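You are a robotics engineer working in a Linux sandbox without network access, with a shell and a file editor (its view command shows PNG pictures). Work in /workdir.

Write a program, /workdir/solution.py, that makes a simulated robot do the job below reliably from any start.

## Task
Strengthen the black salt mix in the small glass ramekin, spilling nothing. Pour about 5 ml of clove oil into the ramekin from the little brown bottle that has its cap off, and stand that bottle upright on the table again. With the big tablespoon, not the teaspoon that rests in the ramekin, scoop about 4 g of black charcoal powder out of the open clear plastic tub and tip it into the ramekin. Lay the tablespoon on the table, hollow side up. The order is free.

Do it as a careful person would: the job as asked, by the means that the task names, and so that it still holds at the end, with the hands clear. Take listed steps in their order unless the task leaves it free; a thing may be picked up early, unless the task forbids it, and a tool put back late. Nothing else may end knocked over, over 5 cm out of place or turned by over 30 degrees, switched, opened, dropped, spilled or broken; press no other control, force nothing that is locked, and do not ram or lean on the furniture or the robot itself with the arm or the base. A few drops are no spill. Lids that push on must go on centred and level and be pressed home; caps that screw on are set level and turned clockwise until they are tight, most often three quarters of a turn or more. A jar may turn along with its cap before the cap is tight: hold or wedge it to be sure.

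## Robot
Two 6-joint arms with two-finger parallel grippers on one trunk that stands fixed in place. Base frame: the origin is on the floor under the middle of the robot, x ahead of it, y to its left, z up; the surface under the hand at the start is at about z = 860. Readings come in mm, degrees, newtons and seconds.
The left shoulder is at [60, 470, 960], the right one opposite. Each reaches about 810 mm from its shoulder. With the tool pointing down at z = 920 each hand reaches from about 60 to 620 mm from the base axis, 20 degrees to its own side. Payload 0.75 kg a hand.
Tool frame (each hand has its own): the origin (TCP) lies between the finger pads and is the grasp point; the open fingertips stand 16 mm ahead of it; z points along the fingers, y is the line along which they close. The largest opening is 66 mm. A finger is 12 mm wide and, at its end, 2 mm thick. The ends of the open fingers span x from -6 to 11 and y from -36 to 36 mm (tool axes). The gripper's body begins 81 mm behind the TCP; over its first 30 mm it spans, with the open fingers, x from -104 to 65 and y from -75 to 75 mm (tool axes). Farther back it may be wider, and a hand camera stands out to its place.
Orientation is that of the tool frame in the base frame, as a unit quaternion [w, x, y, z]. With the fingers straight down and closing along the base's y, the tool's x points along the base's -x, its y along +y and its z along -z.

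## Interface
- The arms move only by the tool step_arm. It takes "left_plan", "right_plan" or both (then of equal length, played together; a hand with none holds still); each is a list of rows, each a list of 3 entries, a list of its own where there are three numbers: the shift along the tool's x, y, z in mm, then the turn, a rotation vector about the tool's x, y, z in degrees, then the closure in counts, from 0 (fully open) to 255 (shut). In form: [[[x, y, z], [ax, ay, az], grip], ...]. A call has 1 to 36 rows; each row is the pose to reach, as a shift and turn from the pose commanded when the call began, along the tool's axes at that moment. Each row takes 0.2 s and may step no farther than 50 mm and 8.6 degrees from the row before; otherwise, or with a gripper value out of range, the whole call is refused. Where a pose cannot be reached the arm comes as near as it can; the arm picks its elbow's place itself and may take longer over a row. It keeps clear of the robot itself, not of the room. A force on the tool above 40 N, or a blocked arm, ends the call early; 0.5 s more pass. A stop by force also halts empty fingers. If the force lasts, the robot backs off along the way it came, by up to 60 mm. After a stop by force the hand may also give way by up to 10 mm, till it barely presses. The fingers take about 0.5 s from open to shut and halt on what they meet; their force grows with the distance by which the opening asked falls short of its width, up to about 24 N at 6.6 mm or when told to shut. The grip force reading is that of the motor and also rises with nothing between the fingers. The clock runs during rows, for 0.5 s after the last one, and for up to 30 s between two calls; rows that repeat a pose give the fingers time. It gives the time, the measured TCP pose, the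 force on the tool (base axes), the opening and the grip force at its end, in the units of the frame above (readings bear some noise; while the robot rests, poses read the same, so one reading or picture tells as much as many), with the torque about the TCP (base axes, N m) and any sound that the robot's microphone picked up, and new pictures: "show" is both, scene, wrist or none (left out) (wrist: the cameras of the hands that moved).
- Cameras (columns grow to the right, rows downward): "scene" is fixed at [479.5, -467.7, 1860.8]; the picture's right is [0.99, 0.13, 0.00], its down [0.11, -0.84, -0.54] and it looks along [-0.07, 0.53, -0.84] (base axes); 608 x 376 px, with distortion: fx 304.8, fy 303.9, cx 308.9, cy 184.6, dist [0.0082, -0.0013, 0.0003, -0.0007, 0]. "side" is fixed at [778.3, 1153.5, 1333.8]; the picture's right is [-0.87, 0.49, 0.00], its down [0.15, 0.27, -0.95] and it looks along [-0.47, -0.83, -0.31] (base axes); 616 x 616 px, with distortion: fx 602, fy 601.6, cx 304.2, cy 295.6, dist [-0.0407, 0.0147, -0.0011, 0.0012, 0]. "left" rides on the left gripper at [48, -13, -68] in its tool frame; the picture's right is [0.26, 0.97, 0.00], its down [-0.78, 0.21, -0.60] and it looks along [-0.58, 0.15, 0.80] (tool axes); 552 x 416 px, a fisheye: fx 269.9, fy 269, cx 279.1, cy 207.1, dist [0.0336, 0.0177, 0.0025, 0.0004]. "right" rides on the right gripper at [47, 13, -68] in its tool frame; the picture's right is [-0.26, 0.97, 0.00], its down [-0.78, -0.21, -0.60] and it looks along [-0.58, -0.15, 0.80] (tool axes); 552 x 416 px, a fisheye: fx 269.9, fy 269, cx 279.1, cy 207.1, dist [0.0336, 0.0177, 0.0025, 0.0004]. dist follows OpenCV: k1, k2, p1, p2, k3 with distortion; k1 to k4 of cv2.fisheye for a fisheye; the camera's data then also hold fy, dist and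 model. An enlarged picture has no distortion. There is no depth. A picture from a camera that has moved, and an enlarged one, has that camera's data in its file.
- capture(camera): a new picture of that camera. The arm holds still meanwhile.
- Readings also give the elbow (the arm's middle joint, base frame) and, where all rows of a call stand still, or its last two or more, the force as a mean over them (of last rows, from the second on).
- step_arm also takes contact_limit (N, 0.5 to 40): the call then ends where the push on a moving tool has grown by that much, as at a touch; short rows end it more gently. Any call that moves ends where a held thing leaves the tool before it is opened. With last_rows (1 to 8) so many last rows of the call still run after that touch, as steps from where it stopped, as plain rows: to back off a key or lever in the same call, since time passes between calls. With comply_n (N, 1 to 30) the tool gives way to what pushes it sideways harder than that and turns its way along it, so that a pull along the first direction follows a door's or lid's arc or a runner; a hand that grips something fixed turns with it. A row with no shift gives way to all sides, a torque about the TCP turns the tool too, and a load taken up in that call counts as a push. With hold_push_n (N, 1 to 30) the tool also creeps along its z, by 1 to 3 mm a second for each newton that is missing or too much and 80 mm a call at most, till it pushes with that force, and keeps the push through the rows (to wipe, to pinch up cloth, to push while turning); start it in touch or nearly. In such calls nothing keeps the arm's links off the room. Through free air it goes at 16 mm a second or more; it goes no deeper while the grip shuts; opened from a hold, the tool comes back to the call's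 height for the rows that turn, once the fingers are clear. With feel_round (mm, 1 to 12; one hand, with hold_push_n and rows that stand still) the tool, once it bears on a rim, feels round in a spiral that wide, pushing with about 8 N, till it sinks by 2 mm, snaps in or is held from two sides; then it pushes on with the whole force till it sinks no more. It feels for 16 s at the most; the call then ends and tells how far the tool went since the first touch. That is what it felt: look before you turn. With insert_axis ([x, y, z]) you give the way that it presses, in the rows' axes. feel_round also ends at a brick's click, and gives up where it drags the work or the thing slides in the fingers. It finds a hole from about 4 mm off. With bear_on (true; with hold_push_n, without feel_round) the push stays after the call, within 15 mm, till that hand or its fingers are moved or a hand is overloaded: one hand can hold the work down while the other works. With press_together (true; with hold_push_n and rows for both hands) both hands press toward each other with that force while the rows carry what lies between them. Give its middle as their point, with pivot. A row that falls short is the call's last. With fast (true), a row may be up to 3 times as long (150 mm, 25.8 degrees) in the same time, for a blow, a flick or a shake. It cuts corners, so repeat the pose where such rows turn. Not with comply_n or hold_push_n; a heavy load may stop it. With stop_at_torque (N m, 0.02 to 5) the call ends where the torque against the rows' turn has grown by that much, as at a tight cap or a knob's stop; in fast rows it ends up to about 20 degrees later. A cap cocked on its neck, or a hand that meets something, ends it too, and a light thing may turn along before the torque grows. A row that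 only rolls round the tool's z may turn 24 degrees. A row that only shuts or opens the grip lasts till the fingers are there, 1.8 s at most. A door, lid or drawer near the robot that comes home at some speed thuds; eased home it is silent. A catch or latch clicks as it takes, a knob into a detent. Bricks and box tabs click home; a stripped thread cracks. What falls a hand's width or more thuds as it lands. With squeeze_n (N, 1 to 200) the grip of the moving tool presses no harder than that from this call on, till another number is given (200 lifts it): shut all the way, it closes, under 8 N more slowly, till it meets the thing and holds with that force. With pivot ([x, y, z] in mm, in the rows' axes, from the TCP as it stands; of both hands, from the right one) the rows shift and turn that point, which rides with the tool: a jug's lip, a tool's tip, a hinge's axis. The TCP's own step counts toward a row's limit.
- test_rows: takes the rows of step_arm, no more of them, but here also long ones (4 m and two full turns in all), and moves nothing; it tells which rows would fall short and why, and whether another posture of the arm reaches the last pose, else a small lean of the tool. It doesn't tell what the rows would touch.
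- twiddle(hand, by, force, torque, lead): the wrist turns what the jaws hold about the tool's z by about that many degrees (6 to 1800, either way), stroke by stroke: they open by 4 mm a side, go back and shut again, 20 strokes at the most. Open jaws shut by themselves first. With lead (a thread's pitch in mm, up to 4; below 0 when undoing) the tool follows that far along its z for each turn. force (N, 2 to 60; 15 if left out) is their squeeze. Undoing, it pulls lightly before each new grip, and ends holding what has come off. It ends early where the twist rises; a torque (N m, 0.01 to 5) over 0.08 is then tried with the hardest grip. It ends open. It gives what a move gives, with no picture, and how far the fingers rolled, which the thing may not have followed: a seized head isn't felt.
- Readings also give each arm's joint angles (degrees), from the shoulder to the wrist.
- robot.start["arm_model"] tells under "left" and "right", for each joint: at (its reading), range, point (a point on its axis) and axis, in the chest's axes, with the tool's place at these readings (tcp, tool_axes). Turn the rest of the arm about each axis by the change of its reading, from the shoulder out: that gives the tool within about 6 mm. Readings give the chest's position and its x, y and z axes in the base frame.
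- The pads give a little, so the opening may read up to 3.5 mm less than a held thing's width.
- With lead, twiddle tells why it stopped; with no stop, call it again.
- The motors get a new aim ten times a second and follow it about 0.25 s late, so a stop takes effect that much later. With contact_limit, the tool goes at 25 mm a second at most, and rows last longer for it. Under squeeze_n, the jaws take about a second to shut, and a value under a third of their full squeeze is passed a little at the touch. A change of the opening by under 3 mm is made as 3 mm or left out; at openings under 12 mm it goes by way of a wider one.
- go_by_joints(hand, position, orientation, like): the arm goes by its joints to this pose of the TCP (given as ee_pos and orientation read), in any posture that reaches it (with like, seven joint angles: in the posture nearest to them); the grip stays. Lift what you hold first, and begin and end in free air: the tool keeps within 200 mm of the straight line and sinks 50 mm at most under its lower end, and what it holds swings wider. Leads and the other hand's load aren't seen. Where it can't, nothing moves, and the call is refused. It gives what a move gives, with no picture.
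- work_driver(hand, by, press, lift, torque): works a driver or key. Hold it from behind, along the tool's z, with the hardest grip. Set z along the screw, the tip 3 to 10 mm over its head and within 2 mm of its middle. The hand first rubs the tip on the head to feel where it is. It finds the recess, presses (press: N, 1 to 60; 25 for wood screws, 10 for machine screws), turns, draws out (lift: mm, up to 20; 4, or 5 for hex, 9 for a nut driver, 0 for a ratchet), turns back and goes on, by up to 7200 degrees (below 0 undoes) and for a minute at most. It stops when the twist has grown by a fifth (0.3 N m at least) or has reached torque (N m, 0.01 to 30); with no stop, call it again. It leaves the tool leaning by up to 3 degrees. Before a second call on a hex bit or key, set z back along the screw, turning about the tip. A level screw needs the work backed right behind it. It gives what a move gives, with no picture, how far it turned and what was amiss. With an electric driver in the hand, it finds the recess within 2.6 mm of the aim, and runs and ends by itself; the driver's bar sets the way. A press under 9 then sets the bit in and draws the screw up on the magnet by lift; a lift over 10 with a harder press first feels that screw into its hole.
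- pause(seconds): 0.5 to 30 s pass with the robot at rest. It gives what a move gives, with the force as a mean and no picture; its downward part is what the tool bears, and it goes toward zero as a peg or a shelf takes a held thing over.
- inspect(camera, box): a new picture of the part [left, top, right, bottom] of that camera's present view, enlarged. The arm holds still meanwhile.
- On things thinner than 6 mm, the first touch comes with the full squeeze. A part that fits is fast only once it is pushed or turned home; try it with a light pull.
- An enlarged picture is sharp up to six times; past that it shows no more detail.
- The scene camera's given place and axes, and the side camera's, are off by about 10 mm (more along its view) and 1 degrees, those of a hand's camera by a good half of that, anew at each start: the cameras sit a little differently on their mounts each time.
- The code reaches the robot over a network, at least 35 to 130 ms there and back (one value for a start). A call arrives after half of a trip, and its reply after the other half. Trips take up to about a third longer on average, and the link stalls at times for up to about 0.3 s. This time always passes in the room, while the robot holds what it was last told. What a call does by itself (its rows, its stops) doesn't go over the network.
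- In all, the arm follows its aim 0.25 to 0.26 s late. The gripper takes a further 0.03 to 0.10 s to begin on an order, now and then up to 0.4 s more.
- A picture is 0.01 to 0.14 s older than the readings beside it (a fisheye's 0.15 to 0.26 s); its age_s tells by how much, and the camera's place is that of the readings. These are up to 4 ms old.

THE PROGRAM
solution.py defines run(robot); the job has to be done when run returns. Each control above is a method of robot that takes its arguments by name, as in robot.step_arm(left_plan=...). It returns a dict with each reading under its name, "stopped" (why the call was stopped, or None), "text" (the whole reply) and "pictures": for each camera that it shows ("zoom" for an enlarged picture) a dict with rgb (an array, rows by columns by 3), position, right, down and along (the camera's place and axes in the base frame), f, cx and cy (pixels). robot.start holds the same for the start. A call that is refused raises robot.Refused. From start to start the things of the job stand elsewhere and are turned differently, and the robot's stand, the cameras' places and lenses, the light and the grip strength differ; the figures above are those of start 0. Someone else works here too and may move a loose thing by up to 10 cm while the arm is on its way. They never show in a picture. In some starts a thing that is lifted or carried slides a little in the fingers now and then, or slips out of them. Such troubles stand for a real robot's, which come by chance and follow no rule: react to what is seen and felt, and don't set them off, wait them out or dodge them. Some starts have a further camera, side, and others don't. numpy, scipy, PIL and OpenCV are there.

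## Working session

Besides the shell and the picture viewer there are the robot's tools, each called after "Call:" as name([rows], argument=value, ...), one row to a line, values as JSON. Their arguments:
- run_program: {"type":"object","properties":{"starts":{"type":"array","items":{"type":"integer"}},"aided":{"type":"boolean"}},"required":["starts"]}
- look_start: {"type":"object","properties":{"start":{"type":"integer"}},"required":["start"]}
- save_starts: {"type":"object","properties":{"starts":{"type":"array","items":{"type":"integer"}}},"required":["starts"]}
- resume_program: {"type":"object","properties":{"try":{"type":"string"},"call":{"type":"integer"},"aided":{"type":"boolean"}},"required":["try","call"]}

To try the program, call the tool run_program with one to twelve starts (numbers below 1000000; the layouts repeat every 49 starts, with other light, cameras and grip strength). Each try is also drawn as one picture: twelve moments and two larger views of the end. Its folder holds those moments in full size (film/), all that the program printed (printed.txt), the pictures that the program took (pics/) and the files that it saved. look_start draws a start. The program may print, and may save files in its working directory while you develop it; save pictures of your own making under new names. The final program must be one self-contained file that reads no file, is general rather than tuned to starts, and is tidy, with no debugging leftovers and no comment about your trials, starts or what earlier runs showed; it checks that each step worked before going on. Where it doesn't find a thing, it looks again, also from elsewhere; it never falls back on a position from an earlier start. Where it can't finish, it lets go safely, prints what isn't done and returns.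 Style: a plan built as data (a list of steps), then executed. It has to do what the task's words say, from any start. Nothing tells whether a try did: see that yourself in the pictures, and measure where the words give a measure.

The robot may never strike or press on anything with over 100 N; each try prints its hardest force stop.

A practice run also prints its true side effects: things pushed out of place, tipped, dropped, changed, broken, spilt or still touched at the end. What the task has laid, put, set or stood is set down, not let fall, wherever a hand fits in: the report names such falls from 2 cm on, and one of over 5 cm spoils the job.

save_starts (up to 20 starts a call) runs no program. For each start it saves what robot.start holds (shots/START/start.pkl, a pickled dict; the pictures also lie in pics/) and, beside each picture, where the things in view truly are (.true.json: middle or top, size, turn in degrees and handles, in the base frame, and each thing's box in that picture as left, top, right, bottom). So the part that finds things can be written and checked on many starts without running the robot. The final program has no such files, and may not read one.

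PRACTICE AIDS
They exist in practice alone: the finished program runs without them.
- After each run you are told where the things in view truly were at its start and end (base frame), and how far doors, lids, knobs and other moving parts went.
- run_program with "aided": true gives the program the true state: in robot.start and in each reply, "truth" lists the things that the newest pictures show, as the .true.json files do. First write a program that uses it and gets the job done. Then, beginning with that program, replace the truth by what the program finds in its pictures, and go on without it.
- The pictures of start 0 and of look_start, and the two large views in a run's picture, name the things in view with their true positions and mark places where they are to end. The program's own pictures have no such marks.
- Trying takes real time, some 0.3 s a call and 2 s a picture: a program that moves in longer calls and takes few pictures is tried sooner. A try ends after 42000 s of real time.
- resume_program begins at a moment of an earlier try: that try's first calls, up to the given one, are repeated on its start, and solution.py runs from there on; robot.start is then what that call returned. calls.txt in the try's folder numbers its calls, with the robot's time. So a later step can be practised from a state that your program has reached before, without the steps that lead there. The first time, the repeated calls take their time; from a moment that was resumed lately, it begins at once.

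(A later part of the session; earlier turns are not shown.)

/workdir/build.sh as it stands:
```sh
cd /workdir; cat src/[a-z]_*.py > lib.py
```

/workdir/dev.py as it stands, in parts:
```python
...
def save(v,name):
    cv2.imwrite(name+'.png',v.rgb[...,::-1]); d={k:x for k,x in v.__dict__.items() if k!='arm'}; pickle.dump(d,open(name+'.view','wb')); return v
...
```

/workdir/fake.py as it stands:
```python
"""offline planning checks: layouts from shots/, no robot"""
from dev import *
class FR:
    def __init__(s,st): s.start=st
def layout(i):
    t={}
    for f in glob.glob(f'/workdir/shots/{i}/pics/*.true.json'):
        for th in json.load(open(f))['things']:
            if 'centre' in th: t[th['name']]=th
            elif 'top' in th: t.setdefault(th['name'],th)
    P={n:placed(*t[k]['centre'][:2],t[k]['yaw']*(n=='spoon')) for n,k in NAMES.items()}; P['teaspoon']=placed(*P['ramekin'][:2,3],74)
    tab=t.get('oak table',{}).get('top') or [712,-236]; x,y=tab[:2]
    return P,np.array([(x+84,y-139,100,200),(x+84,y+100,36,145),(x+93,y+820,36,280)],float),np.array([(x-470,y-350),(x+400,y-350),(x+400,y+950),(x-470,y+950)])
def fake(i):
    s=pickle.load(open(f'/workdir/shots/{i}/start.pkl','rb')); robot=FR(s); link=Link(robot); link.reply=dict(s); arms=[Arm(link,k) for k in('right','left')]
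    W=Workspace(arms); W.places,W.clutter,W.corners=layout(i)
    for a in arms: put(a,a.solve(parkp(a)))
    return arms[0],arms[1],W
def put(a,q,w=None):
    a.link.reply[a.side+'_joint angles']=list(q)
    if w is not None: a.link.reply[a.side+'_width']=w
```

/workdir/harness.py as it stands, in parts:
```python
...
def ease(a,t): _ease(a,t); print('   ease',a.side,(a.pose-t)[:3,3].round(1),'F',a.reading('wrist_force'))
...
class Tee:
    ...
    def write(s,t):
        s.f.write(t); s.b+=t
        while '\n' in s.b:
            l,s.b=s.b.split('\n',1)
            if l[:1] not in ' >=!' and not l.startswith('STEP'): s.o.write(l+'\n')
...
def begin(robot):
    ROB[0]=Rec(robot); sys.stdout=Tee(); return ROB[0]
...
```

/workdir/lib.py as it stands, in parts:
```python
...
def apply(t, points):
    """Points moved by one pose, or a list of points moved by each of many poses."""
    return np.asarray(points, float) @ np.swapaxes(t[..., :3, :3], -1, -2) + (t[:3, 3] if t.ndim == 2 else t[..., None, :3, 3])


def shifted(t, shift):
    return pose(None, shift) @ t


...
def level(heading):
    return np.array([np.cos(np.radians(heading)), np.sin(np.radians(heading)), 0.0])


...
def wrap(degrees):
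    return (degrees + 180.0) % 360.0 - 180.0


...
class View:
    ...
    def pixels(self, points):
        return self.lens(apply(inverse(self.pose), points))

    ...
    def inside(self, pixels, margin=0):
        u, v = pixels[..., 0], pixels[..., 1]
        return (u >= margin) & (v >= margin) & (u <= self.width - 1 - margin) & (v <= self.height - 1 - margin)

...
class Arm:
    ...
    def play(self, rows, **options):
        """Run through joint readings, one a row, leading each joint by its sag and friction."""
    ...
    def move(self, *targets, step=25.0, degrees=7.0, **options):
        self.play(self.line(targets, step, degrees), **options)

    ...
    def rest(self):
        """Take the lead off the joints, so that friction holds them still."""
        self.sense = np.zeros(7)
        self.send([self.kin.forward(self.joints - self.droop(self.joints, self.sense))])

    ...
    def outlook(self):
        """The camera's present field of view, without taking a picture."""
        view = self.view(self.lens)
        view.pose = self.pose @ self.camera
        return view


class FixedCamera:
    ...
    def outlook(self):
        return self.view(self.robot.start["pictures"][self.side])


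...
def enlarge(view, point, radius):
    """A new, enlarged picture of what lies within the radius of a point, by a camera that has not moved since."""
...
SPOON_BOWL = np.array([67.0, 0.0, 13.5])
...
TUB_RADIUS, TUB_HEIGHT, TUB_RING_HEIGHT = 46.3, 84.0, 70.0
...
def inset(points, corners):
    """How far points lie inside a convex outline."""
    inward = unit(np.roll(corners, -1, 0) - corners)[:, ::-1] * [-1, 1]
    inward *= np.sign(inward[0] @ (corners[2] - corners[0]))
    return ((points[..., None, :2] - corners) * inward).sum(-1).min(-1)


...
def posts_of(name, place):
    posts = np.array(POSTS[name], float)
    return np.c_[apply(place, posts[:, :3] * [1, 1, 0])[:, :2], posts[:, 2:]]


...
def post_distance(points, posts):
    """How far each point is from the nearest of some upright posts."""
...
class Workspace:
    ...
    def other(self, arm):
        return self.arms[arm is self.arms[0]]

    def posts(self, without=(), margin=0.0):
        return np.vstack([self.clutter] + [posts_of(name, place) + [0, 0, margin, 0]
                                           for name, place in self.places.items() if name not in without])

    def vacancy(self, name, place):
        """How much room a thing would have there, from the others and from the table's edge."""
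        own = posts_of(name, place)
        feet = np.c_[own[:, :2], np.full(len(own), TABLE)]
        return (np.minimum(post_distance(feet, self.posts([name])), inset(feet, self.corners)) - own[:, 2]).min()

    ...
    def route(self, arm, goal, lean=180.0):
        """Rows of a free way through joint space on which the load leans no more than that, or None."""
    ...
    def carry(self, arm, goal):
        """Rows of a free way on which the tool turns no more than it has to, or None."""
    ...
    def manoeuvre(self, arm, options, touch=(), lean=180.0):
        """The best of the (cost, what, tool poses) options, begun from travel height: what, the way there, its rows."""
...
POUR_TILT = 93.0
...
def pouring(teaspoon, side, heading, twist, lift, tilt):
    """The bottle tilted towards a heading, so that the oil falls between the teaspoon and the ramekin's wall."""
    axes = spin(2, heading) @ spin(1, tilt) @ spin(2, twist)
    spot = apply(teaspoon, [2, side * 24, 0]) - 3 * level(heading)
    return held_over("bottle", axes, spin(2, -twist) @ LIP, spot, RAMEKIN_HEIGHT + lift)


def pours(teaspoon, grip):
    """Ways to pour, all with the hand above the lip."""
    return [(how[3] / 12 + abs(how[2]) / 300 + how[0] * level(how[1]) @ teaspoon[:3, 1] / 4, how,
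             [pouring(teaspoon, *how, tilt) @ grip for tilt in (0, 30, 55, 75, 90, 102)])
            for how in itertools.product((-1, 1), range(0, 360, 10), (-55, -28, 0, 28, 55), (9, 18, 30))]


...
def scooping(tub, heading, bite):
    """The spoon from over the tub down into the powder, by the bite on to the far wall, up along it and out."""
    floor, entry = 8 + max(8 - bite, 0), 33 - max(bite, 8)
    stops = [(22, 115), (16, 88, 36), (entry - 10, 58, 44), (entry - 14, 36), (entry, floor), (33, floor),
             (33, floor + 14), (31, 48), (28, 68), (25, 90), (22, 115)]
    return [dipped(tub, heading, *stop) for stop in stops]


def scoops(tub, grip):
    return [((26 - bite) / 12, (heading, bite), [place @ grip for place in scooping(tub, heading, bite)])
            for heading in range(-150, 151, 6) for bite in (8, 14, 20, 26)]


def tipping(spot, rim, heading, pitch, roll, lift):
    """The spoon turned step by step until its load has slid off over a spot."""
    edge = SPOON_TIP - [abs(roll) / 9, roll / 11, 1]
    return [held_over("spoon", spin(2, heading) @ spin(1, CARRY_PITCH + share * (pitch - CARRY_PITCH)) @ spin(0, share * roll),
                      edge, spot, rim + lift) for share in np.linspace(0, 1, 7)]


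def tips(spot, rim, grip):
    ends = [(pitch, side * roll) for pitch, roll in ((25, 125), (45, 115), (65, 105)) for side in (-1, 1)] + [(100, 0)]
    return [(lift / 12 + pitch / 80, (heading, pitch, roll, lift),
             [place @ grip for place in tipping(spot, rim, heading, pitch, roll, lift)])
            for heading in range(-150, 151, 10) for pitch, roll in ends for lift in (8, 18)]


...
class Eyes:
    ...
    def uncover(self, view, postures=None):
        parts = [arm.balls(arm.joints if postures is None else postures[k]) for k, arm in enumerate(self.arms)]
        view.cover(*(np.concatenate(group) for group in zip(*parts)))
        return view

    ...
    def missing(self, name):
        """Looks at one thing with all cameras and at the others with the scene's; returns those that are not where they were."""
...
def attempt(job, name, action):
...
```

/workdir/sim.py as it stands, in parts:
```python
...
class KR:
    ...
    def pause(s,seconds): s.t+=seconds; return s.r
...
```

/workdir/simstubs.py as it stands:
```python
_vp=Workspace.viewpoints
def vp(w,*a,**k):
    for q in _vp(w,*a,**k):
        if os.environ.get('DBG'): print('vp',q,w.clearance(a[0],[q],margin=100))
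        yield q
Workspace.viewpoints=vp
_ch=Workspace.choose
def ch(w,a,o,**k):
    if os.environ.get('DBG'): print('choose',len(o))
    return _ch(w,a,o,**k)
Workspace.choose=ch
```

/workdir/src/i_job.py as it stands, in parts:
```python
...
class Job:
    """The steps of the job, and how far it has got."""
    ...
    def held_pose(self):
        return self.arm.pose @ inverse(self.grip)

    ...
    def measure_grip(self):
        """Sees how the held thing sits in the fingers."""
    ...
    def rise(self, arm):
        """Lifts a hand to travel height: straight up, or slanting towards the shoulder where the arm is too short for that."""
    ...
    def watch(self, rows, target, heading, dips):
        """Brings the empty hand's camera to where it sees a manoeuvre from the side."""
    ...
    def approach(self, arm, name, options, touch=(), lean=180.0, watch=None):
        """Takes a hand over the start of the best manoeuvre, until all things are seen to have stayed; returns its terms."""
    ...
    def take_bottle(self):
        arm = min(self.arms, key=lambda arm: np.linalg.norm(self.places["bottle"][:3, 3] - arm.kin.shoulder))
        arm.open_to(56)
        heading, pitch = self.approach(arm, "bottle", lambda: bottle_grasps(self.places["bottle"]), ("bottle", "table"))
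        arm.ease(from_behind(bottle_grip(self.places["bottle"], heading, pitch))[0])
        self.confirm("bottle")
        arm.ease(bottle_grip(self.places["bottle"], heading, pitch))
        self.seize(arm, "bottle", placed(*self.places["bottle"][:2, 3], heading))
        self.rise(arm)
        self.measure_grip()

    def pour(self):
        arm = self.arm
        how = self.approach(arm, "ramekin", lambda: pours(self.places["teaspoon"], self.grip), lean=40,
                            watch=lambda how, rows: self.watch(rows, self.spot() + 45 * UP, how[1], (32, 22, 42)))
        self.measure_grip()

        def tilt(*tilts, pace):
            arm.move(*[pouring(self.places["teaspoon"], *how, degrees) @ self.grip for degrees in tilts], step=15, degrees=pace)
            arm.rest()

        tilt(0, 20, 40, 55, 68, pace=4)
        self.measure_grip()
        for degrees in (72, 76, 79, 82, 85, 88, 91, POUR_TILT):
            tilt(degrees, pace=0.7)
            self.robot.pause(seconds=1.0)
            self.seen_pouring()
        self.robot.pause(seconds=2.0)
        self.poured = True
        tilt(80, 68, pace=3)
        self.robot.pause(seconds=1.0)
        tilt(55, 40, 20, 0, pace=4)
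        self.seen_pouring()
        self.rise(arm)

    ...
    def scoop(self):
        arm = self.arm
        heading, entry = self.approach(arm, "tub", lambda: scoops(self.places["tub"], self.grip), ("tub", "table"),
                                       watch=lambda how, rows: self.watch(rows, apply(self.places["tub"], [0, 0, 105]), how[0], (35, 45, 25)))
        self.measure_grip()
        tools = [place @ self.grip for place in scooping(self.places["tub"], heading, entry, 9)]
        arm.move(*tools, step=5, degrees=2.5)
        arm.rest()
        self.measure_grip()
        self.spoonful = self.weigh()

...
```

```bash
cd /workdir && sed -i 's/heading, entry, 9)/heading, bite)/; s/heading, entry = self.approach/heading, bite = self.approach/' src/i_job.py
sh build.sh; export OMP_NUM_THREADS=1; (python sim.py $(seq 0 2 35) > /tmp/a.txt &  python sim.py $(seq 1 2 35) > /tmp/b.txt; wait); sort -n /tmp/a.txt /tmp/b.txt
```

```text
0 L90,40 L1,30,0,9 L(541,445,90) R114,0 R(560,-240,-60),42 R54,42 R0,26 R30,25,-125,8 [r gap 8] [r gap 8] [r gap 8] R(560,-240,-40),42 | 255s cpu 4
1 L87,40 L1,0,0,9 L(357,316,87) R54,42 R-6,26 R10,25,-125,8 [r gap 8] [r gap 8] R(390,-342,-82),42 | 234s cpu 3
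2 L39,40 L1,0,0,9 L(228,107,39) R54,52 [r gap 7] R120,26 [r gap 7] R130,25,125,8 [r gap 8] [r gap 8] R(320,-280,140),42 | 232s cpu 3
3 L75,40 L1,10,0,9 L(430,266,75) R54,42 R84,26 R90,25,125,8 [r gap 7] [r gap 7] R(253,-359,105),42 | 232s cpu 3
4 L75,40 L1,30,-28,18 L(460,289,75) R78,0 R(400,-360,-100),42 R54,42 R-30,26 R-10,25,-125,8 [r gap 8] [r gap 8] R(400,-360,-60),42 | 255s cpu 4
5 L261,40 L1,270,0,9 L(451,366,-99) R54,42 R96,26 R90,25,125,8 [r gap 8] [r gap 8] R(538,-172,99),42 | 222s cpu 3
6 L90,40 L1,20,0,9 L(326,324,90) R78,0 R(480,-240,120),42 R54,42 R132,26 R110,25,125,8 [r gap 8] [r gap 8] R(480,-240,120),42 | 249s cpu 4
7 L27,40 L1,20,-28,9 L(562,279,27) R114,0 R(480,-400,-100),42 R54,42 R-12,26 R10,25,-125,8 [r gap 8] [r gap 8] R(480,-400,-80),42 | 253s cpu 4
8 L48,40 L1,20,-28,9 L(576,297,48) R54,42 R-30,26 R10,25,-125,8 [r gap 8] [r gap 8] R(520,-400,-60),42 | 232s cpu 3
9 L84,40 L1,10,0,9 L(439,319,84) R114,0 R(520,-280,-80),42 R54,42 R-30,26 R0,25,-125,8 [r gap 8] [r gap 8] R(520,-280,-60),54 | 253s cpu 4
10 L84,40 L1,20,-28,9 L(483,369,84) R126,0 [r gap 5] R(440,-240,140),42 R54,42 R96,26 R80,25,125,8 [r gap 8] [r gap 8] R(440,-240,120),42 | 256s cpu 4
11 L300,40 L1,270,0,9 L(652,440,-60) R54,42 R24,26 R50,25,125,8 [r gap 8] [r gap 8] R(508,-163,-8),42 | 224s cpu 3
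12 L84,40 L1,260,28,9 L(487,357,84) R54,42 R54,14 R70,25,125,8 [r gap 8] [r gap 8] [r gap 8] R(520,-280,100),42 | 235s cpu 3
13 L264,40 L-1,220,28,9 L(614,192,-90) R114,0 R(520,-160,120),42 R54,42 R66,26 R70,25,125,8 [r gap 8] [r gap 8] [r gap 8] R(480,-160,120),42 | 242s cpu 4
14 L66,40 L1,20,-28,9 L(455,245,66) R114,0 R(520,-320,-80),42 R54,42 R-24,26 R0,25,-125,8 [r gap 8] [r gap 8] R(520,-320,-60),42 | 254s cpu 4
15 L102,40 L1,20,0,9 L(400,454,102) R78,0 R(320,-120,-40),42 L54,42 L-18,26 L-20,25,125,8 [l gap 8] [l gap 8] [l gap 8] L(320,-120,-40),42 | 261s cpu 4
16 L51,40 L1,230,55,30 L(504,225,51) R102,0 R(600,-400,-80),42 R54,42 R12,26 R20,25,-125,8 [r gap 8] [r gap 8] [r gap 8] R(600,-400,-60),42 | 260s cpu 4
17 L12,40 L1,20,-28,9 L(539,363,12) L42,42 L-12,20 L20,25,125,8 [l gap 8] [l gap 8] [l gap 8] L(400,-120,-40),42 | 232s cpu 3
18 L0,40 L1,20,0,9 L(489,250,0) R54,42 R-18,26 R0,25,-125,8 [r gap 8] [r gap 8] R(517,-256,-63),42 | 227s cpu 3
19 L93,40 L1,30,0,9 L(382,342,93) R78,0 R(400,-160,-60),42 R54,42 R12,26 R30,25,-125,8 [r gap 8] [r gap 8] R(400,-160,-40),42 | 247s cpu 4
20 L102,40 L1,10,0,9 L(374,384,102) R54,42 R12,26 R30,25,-125,8 [r gap 8] [r gap 8] R(470,-323,-18),42 | 231s cpu 3
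21 L69,40 L1,20,0,9 L(596,439,69) R54,42 R36,26 R30,25,-125,8 [r gap 8] [r gap 8] R(406,-83,20),42 | 225s cpu 3
22 L48,40 L1,30,0,9 L(588,282,48) R54,42 R18,20 R20,25,-125,8 [r gap 8] [r gap 8] R(464,-137,-9),42 | 225s cpu 3
23 L108,40 L1,30,0,9 L(419,442,108) R78,0 R(480,-120,-40),42 L54,42 L24,26 L40,25,125,8 [l gap 8] [l gap 8] L(440,-120,-40),42 | 268s cpu 4
24 L12,40 L1,20,-28,9 L(562,353,12) R54,42 R-12,26 R20,25,-125,8 [r gap 8] [r gap 8] [r gap 8] R(440,-280,-60),42 | 230s cpu 3
25 L258,40 L-1,240,0,9 L(593,327,-102) R114,0 R(400,-120,-100),42 L54,42 L-60,26 L-90,25,-125,8 [l gap 8] [l gap 8] [l gap 8] L(400,-120,-80),42 | 270s cpu 4
26 L243,40 [l gap 7] L1,20,-28,9 L(503,69,-111) R54,42 R-12,26 R10,25,-125,8 [r gap 8] [r gap 8] R(413,-432,-60),42 | 239s cpu 3
27 L60,40 L1,240,28,18 L(555,310,60) R54,42 R84,26 R70,25,125,8 [r gap 8] [r gap 8] [r gap 8] R(512,-375,86),42 | 246s cpu 3
28 L273,40 L1,280,28,9 L(589,349,-87) R90,0 R(440,-200,140),42 R54,42 R78,26 R30,25,-125,8 [r jump 32] [r gap 8] [r gap 8] R(440,-200,120),42 | 252s cpu 4
29 L42,40 L1,240,28,18 L(442,142,42) R114,0 R(440,-280,140),42 R54,42 R78,26 R80,25,125,8 [r gap 8] [r gap 8] R(440,-280,120),42 | 262s cpu 4
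30 L54,40 L1,220,55,18 [l gap 8] [l gap 7] [l gap 6] [l gap 6] [l gap 5] [l gap 5] [l gap 5] [l gap 5] L(432,184,54) R54,42 R108,26 R100,25,125,8 [r gap 8] [r gap 8] R(628,-317,81),42 | 238s cpu 3
31 L42,40 L1,30,0,9 L(659,327,42) R54,42 R24,26 R30,25,-125,8 [r gap 8] [r gap 8] [r gap 8] R(486,-291,-2),42 | 228s cpu 3
32 L264,40 L1,20,-28,9 [l jump 22] L(538,133,-96) R54,42 [r gap 8] R96,26 [r gap 8] R110,25,125,8 [r gap 8] [r gap 8] R(360,-400,120),42 | 242s cpu 3
33 L273,40 L-1,230,28,9 [l gap 7] [l gap 8] [l gap 7] [l gap 7] L(582,212,-87) R78,0 R(480,-280,120),42 R54,42 R66,26 R80,25,125,8 [r gap 8] [r gap 8] R(480,-280,120),42 | 246s cpu 4
34 L282,40 L1,240,55,18 [l gap 7] [l gap 7] [l gap 6] [l gap 6] [l gap 6] [l gap 6] [l gap 6] L(613,177,-78) R66,42 R48,26 R70,25,125,8 [r gap 8] [r gap 8] R(495,-364,31),42 | 228s cpu 3
35 L96,40 L1,30,0,9 L(452,391,96) R114,0 R(520,-160,120),42 R54,42 R120,26 R90,25,125,8 [r gap 8] [r gap 8] R(520,-160,100),42 | 250s cpu 4
```

```bash
cd /workdir && python - <<'E'
def sub(f,a,b):
    s=open(f).read(); assert s.count(a)==1,(f,a,s.count(a)); open(f,'w').write(s.replace(a,b))
j='src/i_job.py'
sub(j,'''        for degrees in (72, 76, 79, 82, 85, 88, 91, POUR_TILT):
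            tilt(degrees, pace=0.7)
            self.robot.pause(seconds=1.0)
            self.seen_pouring()
        self.robot.pause(seconds=2.0)
''','''        tilt(76, 84, POUR_TILT, pace=0.7)
        self.robot.pause(seconds=3.0)
''')
sub(j,'''        self.seen_pouring()
        self.rise(arm)

    def seen_pouring(self):
        pass
''','''        self.rise(arm)
''')
E
sh build.sh
cat > solution.py <<'E'
import sys; sys.path.insert(0,'/workdir')
from harness import *
K=[0]
def shots(job,tag,**info):
    K[0]+=1; p=apply(job.held_pose(),SPOON_BOWL)
    for c in [job.eyes.scene,job.space.other(job.arm)]:
        o=job.eyes.uncover(c.outlook())
        if o.inside(o.pixels(p)): v=job.eyes.uncover(enlarge(o,p,55)); v.S=job.held_pose(); v.P=dict(job.places); v.info=info; save(v,'%s%02d%s'%(tag,K[0],c.side[0]))
def digs(job):
    arm=job.arm; seed=int(abs(job.robot.start['pictures']['scene']['position'][0])*10)
    base=[9,12,15,18,22][seed%5]
    heading,most=job.approach(arm,'tub',lambda:scoops(job.places['tub'],job.grip),('tub','table'),watch=lambda how,rows:job.watch(rows,apply(job.places['tub'],[0,0,125]),how[0],(45,35,25)))
    job.measure_grip(); shots(job,'w',bite=None); q0=arm.joints; T=job.places['tub']
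    spots=[shifted(T,r*level(h)) for r in(115,160) for h in range(0,360,30)]
    spots=[s[:3,3] for s in spots if job.space.vacancy('ramekin',s)>5 and post_distance(s[:3,3],job.space.posts())>60 and post_distance(s[:3,3],posts_of('spoon',job.homes['spoon']))>50]
    for k in range(5):
        bite=min(base,most)
        arm.move(*[p@job.grip for p in scooping(job.places['tub'],heading,bite)],step=5,degrees=2.5); arm.rest(); job.measure_grip(); shots(job,'w',bite=bite,dump=k>=2); print('   dig',k,bite,'call',job.robot.n,time.strftime('%X'))
        if k<2: opts=tips(T[:3,3],TUB_HEIGHT,job.grip); opts=[(c+abs(wrap(h[0]-heading))/30,(T[:3,3],TUB_HEIGHT,*h),p) for c,h,p in opts]
        else: opts=[(c+abs(wrap(h[0]-heading))/30,(s,20,*h),p) for s in spots for c,h,p in tips(s,20,job.grip) if h[1]==25 and h[3]==8]
        how,way,rows=job.space.manoeuvre(arm,opts,(),12); arm.play(way)
        if k>=2: spots=[how[0]]
        tools=[p@job.grip for p in tipping(*how)]; arm.ease(tools[0]); arm.move(*tools[1:],step=6,degrees=3.5); arm.rest(); arm.move(*tools[-2::-1],step=12,degrees=7); job.rise(arm)
        arm.play(job.space.carry(arm,q0) or job.space.route(arm,q0)); arm.rest(); job.measure_grip(); shots(job,'w',bite=None); job.eyes.missing('tub')
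def spill(job):
    arm=job.arm; H=job.homes['bottle']
    spots=[s for s in (shifted(H,r*level(h)) for r in(100,150) for h in range(0,360,90)) if post_distance(s[:3,3],job.space.posts())>80 and inset(s[:3,3],job.space.corners)>80]
    (s,how),way,rows=job.space.manoeuvre(arm,[(c,(s,h),p) for s in spots[:3] for c,h,p in pours(s,job.grip)],(),40); arm.play(way)
    def tilt(*tilts,pace): arm.move(*[pouring(s,*how,d)@job.grip for d in tilts],step=15,degrees=pace); arm.rest()
    tilt(0,20,40,55,68,pace=4); job.measure_grip(); tilt(76,84,POUR_TILT,pace=0.7); job.robot.pause(seconds=3.0)
    print('tilt %.1f'%np.degrees(np.arccos(job.held_pose()[2,2])),'call',job.robot.n); job.measure_grip(); print('tilt %.1f'%np.degrees(np.arccos(job.held_pose()[2,2])))
    tilt(80,68,pace=3); job.robot.pause(seconds=1.0)
def run(robot):
    job=Job(begin(robot))
    for f in (Job.survey,Job.find_things,Job.take_spoon,digs,Job.lay_spoon,Job.take_bottle,spill):
        print('   ',time.strftime('%X'))
        if not lib.attempt(job,f.__name__,f): break
E
```

```text
(no output)
```

Call:
run_program(starts=[0,4,6,12,15,17,2,10,30,34,22,25])

```text
start 0: the program ran to its end; ended at 143 s after 99 calls; force stops 0; side effects: none; picture: runs/021_start0/film.png
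truly, at the start (base frame, mm): clove oil bottle middle [541.0, 445.0, 890.0], turned -84.0 degrees; glass ramekin middle [500.0, 171.0, 879.0], turned -90.0 degrees; oak table top [712.0, -236.0, 860.0], turned -89.0 degrees; tablespoon middle [579.0, -240.0, 869.0], turned -91.0 degrees; charcoal tub middle [413.0, 19.0, 902.0], turned 37.0 degrees; teaspoon middle [512.0, 207.0, 897.0], turned -106.0 degrees
truly, at the end (base frame, mm): clove oil bottle middle [541.0, 445.0, 890.0], turned -84.0 degrees; glass ramekin middle [500.0, 171.0, 879.0], turned -90.0 degrees; oak table top [712.0, -236.0, 860.0], turned -89.0 degrees; tablespoon middle [552.0, -245.0, 869.0], turned -61.0 degrees; charcoal tub middle [413.0, 19.0, 902.0], turned 37.0 degrees; cauldron handle middle [755.0, -338.0, 993.0], turned to -0.0 degrees (shut 0.0, open 207.0); salt drum lid middle [796.0, -136.0, 996.0], turned -102.0 degrees; salt drum middle [796.0, -136.0, 928.0], turned -102.0 degrees; iron cauldron middle [796.0, -375.0, 943.0], turned -132.0 degrees; cauldron lid middle [796.0, -375.0, 1040.0], turned -78.0 degrees; teaspoon middle [512.0, 207.0, 897.0], turned -106.0 degrees
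truly, parts that move: cauldron handle turns from 0 (shut) to 207 (open) degrees: -0 at the start, -0 to -0 on the way, -0 at the end
Could not take_spoon: the spoon is not where it should be

start 4: the program ran to its end; ended at 221 s after 166 calls; force stops 0; side effects: tablespoon tipped; picture: runs/021_start4/film.png
truly, at the start (base frame, mm): clove oil bottle middle [460.0, 289.0, 890.0], turned -14.0 degrees; glass ramekin middle [500.0, 2.0, 879.0], turned -90.0 degrees; oak table top [712.0, -436.0, 860.0], turned -89.0 degrees; tablespoon middle [408.0, -308.0, 869.0], turned -128.0 degrees; charcoal tub middle [355.0, -122.0, 902.0], turned 60.0 degrees; teaspoon middle [512.0, 38.0, 897.0], turned -106.0 degrees
truly, at the end (base frame, mm): clove oil bottle middle [460.0, 289.0, 890.0], turned -14.0 degrees; glass ramekin middle [500.0, 2.0, 879.0], turned -90.0 degrees; oak table top [712.0, -436.0, 860.0], turned -89.0 degrees; tablespoon middle [314.0, -132.0, 942.0], turned 8.0 degrees; charcoal tub middle [355.0, -121.0, 902.0], turned 60.0 degrees; teaspoon middle [512.0, 38.0, 897.0], turned -106.0 degrees
truly, parts that move: cauldron handle turns from 0 (shut) to 207 (open) degrees: -0 at the start, -0 to -0 on the way, -0 at the end
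Could not digs: the right arm stopped: stopped in row 10 (right hand): the held thing left the tool; the commanded pose is now the measured one

start 6: the program ran to its end; ended at 440 s after 329 calls; force stops 0; side effects: oil clove tipped; spilled 10 ml or g; oil clove is still touched; something was spilt; picture: runs/021_start6/film.png
truly, at the start (base frame, mm): clove oil bottle middle [326.0, 324.0, 890.0], turned 22.0 degrees; glass ramekin middle [386.0, 50.0, 879.0], turned -90.0 degrees; oak table top [662.0, -236.0, 860.0], turned -89.0 degrees; tablespoon middle [485.0, -223.0, 869.0], turned 160.0 degrees; charcoal tub middle [294.0, -123.0, 902.0], turned 144.0 degrees; teaspoon middle [398.0, 86.0, 897.0], turned -106.0 degrees
truly, at the end (base frame, mm): clove oil bottle middle [394.0, 371.0, 935.0], turned 55.0 degrees; glass ramekin middle [386.0, 50.0, 879.0], turned -90.0 degrees; oak table top [662.0, -236.0, 860.0], turned -89.0 degrees; tablespoon middle [444.0, -252.0, 869.0], turned 119.0 degrees; charcoal tub middle [294.0, -123.0, 902.0], turned 144.0 degrees; teaspoon middle [398.0, 86.0, 897.0], turned -106.0 degrees; olive oil bottle middle [755.0, 584.0, 998.0], turned 30.0 degrees
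truly, parts that move: cauldron handle turns from 0 (shut) to 207 (open) degrees: -0 at the start, -0 to -0 on the way, -0 at the end; grinder head turns from 0 (shut) to 360 (open) degrees: 0 at the start, 0 to 0 on the way, 0 at the end
tilt 93.3 call 325
tilt 94.0

start 12: the program ran to its end; ended at 208 s after 165 calls; force stops 0; side effects: tablespoon is still touched; picture: runs/021_start12/film.png
truly, at the start (base frame, mm): clove oil bottle middle [487.0, 357.0, 890.0], turned -103.0 degrees; glass ramekin middle [550.0, 136.0, 879.0], turned -90.0 degrees; oak table top [762.0, -236.0, 860.0], turned -89.0 degrees; tablespoon middle [538.0, -295.0, 869.0], turned 119.0 degrees; charcoal tub middle [614.0, 17.0, 902.0], turned 94.0 degrees; teaspoon middle [562.0, 172.0, 897.0], turned -106.0 degrees
truly, at the end (base frame, mm): clove oil bottle middle [487.0, 357.0, 890.0], turned -103.0 degrees; glass ramekin middle [550.0, 136.0, 879.0], turned -90.0 degrees; oak table top [762.0, -236.0, 860.0], turned -89.0 degrees; tablespoon middle [572.0, -42.0, 1005.0], turned 55.0 degrees; charcoal tub middle [614.0, 17.0, 902.0], turned 94.0 degrees; teaspoon middle [562.0, 172.0, 897.0], turned -106.0 degrees; salt drum lid middle [846.0, -136.0, 996.0], turned -102.0 degrees; salt drum middle [846.0, -136.0, 928.0], turned -102.0 degrees; cauldron handle middle [805.0, -338.0, 993.0], turned to -0.0 degrees (shut 0.0, open 207.0); cauldron lid middle [846.0, -375.0, 1040.0], turned -78.0 degrees; iron cauldron middle [846.0, -375.0, 943.0], turned -132.0 degrees
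truly, parts that move: cauldron handle turns from 0 (shut) to 207 (open) degrees: -0 at the start, -0 to -0 on the way, -0 at the end
Could not digs: the right arm cannot reach a pose on its way

start 15: the program ran to its end; ended at 171 s after 135 calls; force stops 0; side effects: tablespoon was dropped, not set down; picture: runs/021_start15/film.png
truly, at the start (base frame, mm): clove oil bottle middle [400.0, 454.0, 890.0], turned 125.0 degrees; glass ramekin middle [450.0, 192.0, 879.0], turned -90.0 degrees; oak table top [662.0, -236.0, 860.0], turned -89.0 degrees; tablespoon middle [320.0, -125.0, 869.0], turned 73.0 degrees; charcoal tub middle [579.0, 46.0, 902.0], turned -46.0 degrees; teaspoon middle [462.0, 228.0, 897.0], turned -106.0 degrees
truly, at the end (base frame, mm): clove oil bottle middle [400.0, 454.0, 890.0], turned 125.0 degrees; glass ramekin middle [450.0, 192.0, 879.0], turned -90.0 degrees; oak table top [662.0, -236.0, 860.0], turned -89.0 degrees; tablespoon middle [306.0, -101.0, 869.0], turned -22.0 degrees; charcoal tub middle [579.0, 46.0, 902.0], turned -46.0 degrees; teaspoon middle [462.0, 228.0, 897.0], turned -106.0 degrees; salt drum lid middle [746.0, -136.0, 996.0], turned -102.0 degrees; salt drum middle [746.0, -136.0, 928.0], turned -102.0 degrees; cauldron handle middle [705.0, -338.0, 993.0], turned to -0.0 degrees (shut 0.0, open 207.0)
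truly, parts that move: cauldron handle turns from 0 (shut) to 207 (open) degrees: -0 at the start, -0 to -0 on the way, -0 at the end; grinder head turns from 0 (shut) to 360 (open) degrees: 0 at the start, 0 to 0 on the way, 0 at the end
Could not take_spoon: the left arm stopped: stopped in row 6 (left hand): the held thing left the tool; the commanded pose is now the measured one

start 17: the program ran to its end; ended at 400 s after 304 calls; force stops 0; side effects: oil clove tipped; spilled 6 ml or g; oil clove is still touched; something was spilt; picture: runs/021_start17/film.png
truly, at the start (base frame, mm): clove oil bottle middle [539.0, 363.0, 890.0], turned 62.0 degrees; glass ramekin middle [500.0, 174.0, 879.0], turned -90.0 degrees; oak table top [712.0, -236.0, 860.0], turned -89.0 degrees; tablespoon middle [396.0, -128.0, 869.0], turned -19.0 degrees; charcoal tub middle [608.0, 42.0, 902.0], turned -43.0 degrees; teaspoon middle [512.0, 210.0, 897.0], turned -106.0 degrees
truly, at the end (base frame, mm): clove oil bottle middle [543.0, 407.0, 937.0], turned 147.0 degrees; glass ramekin middle [500.0, 174.0, 879.0], turned -90.0 degrees; oak table top [712.0, -236.0, 860.0], turned -89.0 degrees; tablespoon middle [390.0, -112.0, 869.0], turned -38.0 degrees; charcoal tub middle [608.0, 42.0, 902.0], turned -43.0 degrees; teaspoon middle [512.0, 210.0, 897.0], turned -106.0 degrees; olive oil bottle middle [805.0, 584.0, 998.0], turned 30.0 degrees; cedar oil bottle middle [875.0, 568.0, 890.0], turned -40.0 degrees
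truly, parts that move: cauldron handle turns from 0 (shut) to 207 (open) degrees: -0 at the start, -0 to -0 on the way, -0 at the end
tilt 93.0 call 300
tilt 94.1

start 2: the program ran to its end; ended at 135 s after 105 calls; force stops 0; side effects: none; picture: runs/021_start2/film.png
truly, at the start (base frame, mm): clove oil bottle middle [228.0, 107.0, 890.0], turned -34.0 degrees; glass ramekin middle [283.0, 0.0, 879.0], turned -90.0 degrees; oak table top [662.0, -286.0, 860.0], turned -89.0 degrees; tablespoon middle [309.0, -287.0, 869.0], turned 170.0 degrees; charcoal tub middle [376.0, -127.0, 902.0], turned -124.0 degrees; teaspoon middle [295.0, 36.0, 897.0], turned -106.0 degrees
truly, at the end (base frame, mm): clove oil bottle middle [228.0, 107.0, 890.0], turned -34.0 degrees; glass ramekin middle [283.0, 0.0, 879.0], turned -90.0 degrees; oak table top [662.0, -286.0, 860.0], turned -89.0 degrees; tablespoon middle [363.0, -333.0, 869.0], turned 167.0 degrees; charcoal tub middle [376.0, -127.0, 902.0], turned -124.0 degrees; teaspoon middle [295.0, 36.0, 897.0], turned -106.0 degrees; cauldron handle middle [705.0, -388.0, 993.0], turned to -0.0 degrees (shut 0.0, open 207.0); salt drum middle [746.0, -186.0, 928.0], turned -102.0 degrees; iron cauldron middle [746.0, -425.0, 943.0], turned -132.0 degrees; salt drum lid middle [746.0, -186.0, 996.0], turned -102.0 degrees; cauldron lid middle [746.0, -425.0, 1040.0], turned -78.0 degrees
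truly, parts that move: cauldron handle turns from 0 (shut) to 207 (open) degrees: -0 at the start, -0 to -0 on the way, -0 at the end; grinder head turns from 0 (shut) to 360 (open) degrees: 0 at the start, 0 to 0 on the way, 0 at the end
Could not take_spoon: the spoon is not where it should be

start 10: the program ran to its end; ended at 115 s after 84 calls; force stops 0; side effects: none; picture: runs/021_start10/film.png
truly, at the start (base frame, mm): clove oil bottle middle [483.0, 369.0, 890.0], turned -9.0 degrees; glass ramekin middle [500.0, 130.0, 879.0], turned -90.0 degrees; oak table top [712.0, -236.0, 860.0], turned -89.0 degrees; tablespoon middle [457.0, -235.0, 869.0], turned -155.0 degrees; charcoal tub middle [493.0, -53.0, 902.0], turned 179.0 degrees; teaspoon middle [512.0, 166.0, 897.0], turned -106.0 degrees
truly, at the end (base frame, mm): clove oil bottle middle [483.0, 369.0, 890.0], turned -9.0 degrees; glass ramekin middle [500.0, 130.0, 879.0], turned -90.0 degrees; oak table top [712.0, -236.0, 860.0], turned -89.0 degrees; tablespoon middle [370.0, -205.0, 869.0], turned -154.0 degrees; charcoal tub middle [493.0, -53.0, 902.0], turned 179.0 degrees; cauldron handle middle [755.0, -338.0, 993.0], turned to -0.0 degrees (shut 0.0, open 207.0); salt drum middle [796.0, -136.0, 928.0], turned -102.0 degrees; salt drum lid middle [796.0, -136.0, 996.0], turned -102.0 degrees; iron cauldron middle [796.0, -375.0, 943.0], turned -132.0 degrees; cauldron lid middle [796.0, -375.0, 1040.0], turned -78.0 degrees; teaspoon middle [512.0, 166.0, 897.0], turned -106.0 degrees
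truly, parts that move: cauldron handle turns from 0 (shut) to 207 (open) degrees: -0 at the start, -0 to -0 on the way, -0 at the end
Could not take_spoon: the spoon is not where it should be

start 30: the program ran to its end; ended at 487 s after 557 calls; force stops 0; side effects: spilled 5 ml or g; something was spilt; picture: runs/021_start30/film.png
truly, at the start (base frame, mm): clove oil bottle middle [432.0, 184.0, 890.0], turned -4.0 degrees; glass ramekin middle [500.0, -62.0, 879.0], turned -90.0 degrees; oak table top [712.0, -536.0, 860.0], turned -89.0 degrees; tablespoon middle [628.0, -317.0, 869.0], turned 81.0 degrees; charcoal tub middle [452.0, -223.0, 902.0], turned 102.0 degrees; teaspoon middle [512.0, -26.0, 897.0], turned -106.0 degrees
truly, at the end (base frame, mm): clove oil bottle middle [432.0, 184.0, 890.0], turned -4.0 degrees; glass ramekin middle [500.0, -62.0, 879.0], turned -90.0 degrees; oak table top [712.0, -536.0, 860.0], turned -89.0 degrees; tablespoon middle [597.0, -328.0, 869.0], turned 81.0 degrees; charcoal tub middle [452.0, -223.0, 902.0], turned 102.0 degrees; teaspoon middle [512.0, -26.0, 897.0], turned -106.0 degrees; olive oil bottle middle [806.0, 283.0, 998.0], turned 30.0 degrees; salt drum lid middle [796.0, -436.0, 996.0], turned -102.0 degrees; salt drum middle [796.0, -436.0, 928.0], turned -102.0 degrees
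truly, parts that move: cauldron handle turns from 0 (shut) to 207 (open) degrees: -0 at the start, -0 to -0 on the way, -0 at the end; grinder head turns from 0 (shut) to 360 (open) degrees: 0 at the start, 0 to 0 on the way, 0 at the end
Could not take_bottle: the things do not stay where they are seen

start 34: the program ran to its end; ended at 116 s after 85 calls; force stops 0; side effects: none; picture: runs/021_start34/film.png
truly, at the start (base frame, mm): clove oil bottle middle [613.0, 177.0, 890.0], turned 59.0 degrees; glass ramekin middle [527.0, 0.0, 879.0], turned -90.0 degrees; oak table top [712.0, -286.0, 860.0], turned -89.0 degrees; tablespoon middle [495.0, -364.0, 869.0], turned 31.0 degrees; charcoal tub middle [660.0, -189.0, 902.0], turned 121.0 degrees; teaspoon middle [539.0, 36.0, 897.0], turned -106.0 degrees
truly, at the end (base frame, mm): clove oil bottle middle [613.0, 177.0, 890.0], turned 59.0 degrees; glass ramekin middle [527.0, 0.0, 879.0], turned -90.0 degrees; oak table top [712.0, -286.0, 860.0], turned -89.0 degrees; tablespoon middle [509.0, -413.0, 869.0], turned 29.0 degrees; charcoal tub middle [660.0, -189.0, 902.0], turned 121.0 degrees; cauldron handle middle [755.0, -388.0, 993.0], turned to -0.0 degrees (shut 0.0, open 207.0); iron cauldron middle [796.0, -425.0, 943.0], turned -132.0 degrees; cauldron lid middle [796.0, -425.0, 1040.0], turned -78.0 degrees; salt drum middle [796.0, -186.0, 928.0], turned -102.0 degrees; salt drum lid middle [796.0, -186.0, 996.0], turned -102.0 degrees; teaspoon middle [539.0, 36.0, 897.0], turned -106.0 degrees
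truly, parts that move: cauldron handle turns from 0 (shut) to 207 (open) degrees: -0 at the start, -0 to -0 on the way, -0 at the end
Could not take_spoon: the spoon is not where it should be

start 22: the program ran to its end; ended at 302 s after 223 calls; force stops 0; side effects: tablespoon tipped; spilled 7 ml or g; tablespoon was dropped, not set down; something was spilt; picture: runs/021_start22/film.png
truly, at the start (base frame, mm): clove oil bottle middle [588.0, 282.0, 890.0], turned -119.0 degrees; glass ramekin middle [446.0, 100.0, 879.0], turned -90.0 degrees; oak table top [762.0, -186.0, 860.0], turned -89.0 degrees; tablespoon middle [464.0, -137.0, 869.0], turned -9.0 degrees; charcoal tub middle [574.0, 14.0, 902.0], turned 17.0 degrees; teaspoon middle [458.0, 136.0, 897.0], turned -106.0 degrees
truly, at the end (base frame, mm): clove oil bottle middle [588.0, 282.0, 890.0], turned -119.0 degrees; glass ramekin middle [446.0, 100.0, 879.0], turned -90.0 degrees; oak table top [762.0, -186.0, 860.0], turned -89.0 degrees; tablespoon middle [545.0, -21.0, 938.0], turned 54.0 degrees; charcoal tub middle [568.0, 9.0, 902.0], turned 15.0 degrees; teaspoon middle [458.0, 136.0, 897.0], turned -106.0 degrees; salt drum lid middle [846.0, -86.0, 996.0], turned -102.0 degrees; salt drum middle [846.0, -86.0, 928.0], turned -102.0 degrees; cauldron handle middle [805.0, -288.0, 993.0], turned to -0.0 degrees (shut 0.0, open 207.0); pepper grinder middle [911.0, 104.0, 910.0], turned -102.0 degrees; cauldron lid middle [846.0, -325.0, 1040.0], turned -78.0 degrees; iron cauldron middle [846.0, -325.0, 943.0], turned -132.0 degrees
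truly, parts that move: cauldron handle turns from 0 (shut) to 207 (open) degrees: -0 at the start, -0 to -0 on the way, -0 at the end; grinder head turns from 0 (shut) to 360 (open) degrees: 0 at the start, 0 to 0 on the way, 0 at the end
Could not digs: the right arm stopped: stopped in row 11 (right hand): the held thing left the tool; the commanded pose is now the measured one

start 25: the program ran to its end; ended at 296 s after 215 calls; force stops 0; side effects: tablespoon tipped; spilled 3 ml or g; tablespoon was dropped, not set down; something was spilt; picture: runs/021_start25/film.png
truly, at the start (base frame, mm): clove oil bottle middle [593.0, 327.0, 890.0], turned 64.0 degrees; glass ramekin middle [500.0, 248.0, 879.0], turned -90.0 degrees; oak table top [712.0, -136.0, 860.0], turned -89.0 degrees; tablespoon middle [405.0, -106.0, 869.0], turned -141.0 degrees; charcoal tub middle [636.0, 155.0, 902.0], turned 78.0 degrees; teaspoon middle [512.0, 284.0, 897.0], turned -106.0 degrees
truly, at the end (base frame, mm): clove oil bottle middle [592.0, 325.0, 890.0], turned 65.0 degrees; glass ramekin middle [500.0, 248.0, 879.0], turned -90.0 degrees; oak table top [712.0, -136.0, 860.0], turned -89.0 degrees; tablespoon middle [646.0, 294.0, 870.0], turned -51.0 degrees; charcoal tub middle [635.0, 158.0, 902.0], turned 81.0 degrees; teaspoon middle [512.0, 284.0, 897.0], turned -106.0 degrees; salt drum lid middle [796.0, -36.0, 996.0], turned -102.0 degrees; salt drum middle [796.0, -36.0, 928.0], turned -102.0 degrees; clove oil cap middle [900.0, 550.0, 869.0], turned -90.0 degrees; olive oil bottle middle [805.0, 684.0, 998.0], turned 30.0 degrees; grinder head middle [965.0, 252.0, 976.0], turned to 0.0 degrees (shut 0.0, open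 360.0); pepper grinder middle [965.0, 252.0, 910.0], turned -102.0 degrees; cauldron handle middle [755.0, -238.0, 993.0], turned to -0.0 degrees (shut 0.0, open 207.0); cedar oil cap middle [875.0, 668.0, 914.0], turned -40.0 degrees; cedar oil bottle middle [875.0, 668.0, 890.0], turned -40.0 degrees; sage oil cap middle [905.0, 658.0, 914.0], turned -80.0 degrees
truly, parts that move: cauldron handle turns from 0 (shut) to 207 (open) degrees: -0 at the start, -0 to -0 on the way, -0 at the end; grinder head turns from 0 (shut) to 360 (open) degrees: 0 at the start, 0 to 0 on the way, 0 at the end
Could not digs: the left arm stopped: stopped in row 36 (left hand): the held thing left the tool; the commanded pose is now the measured one
```

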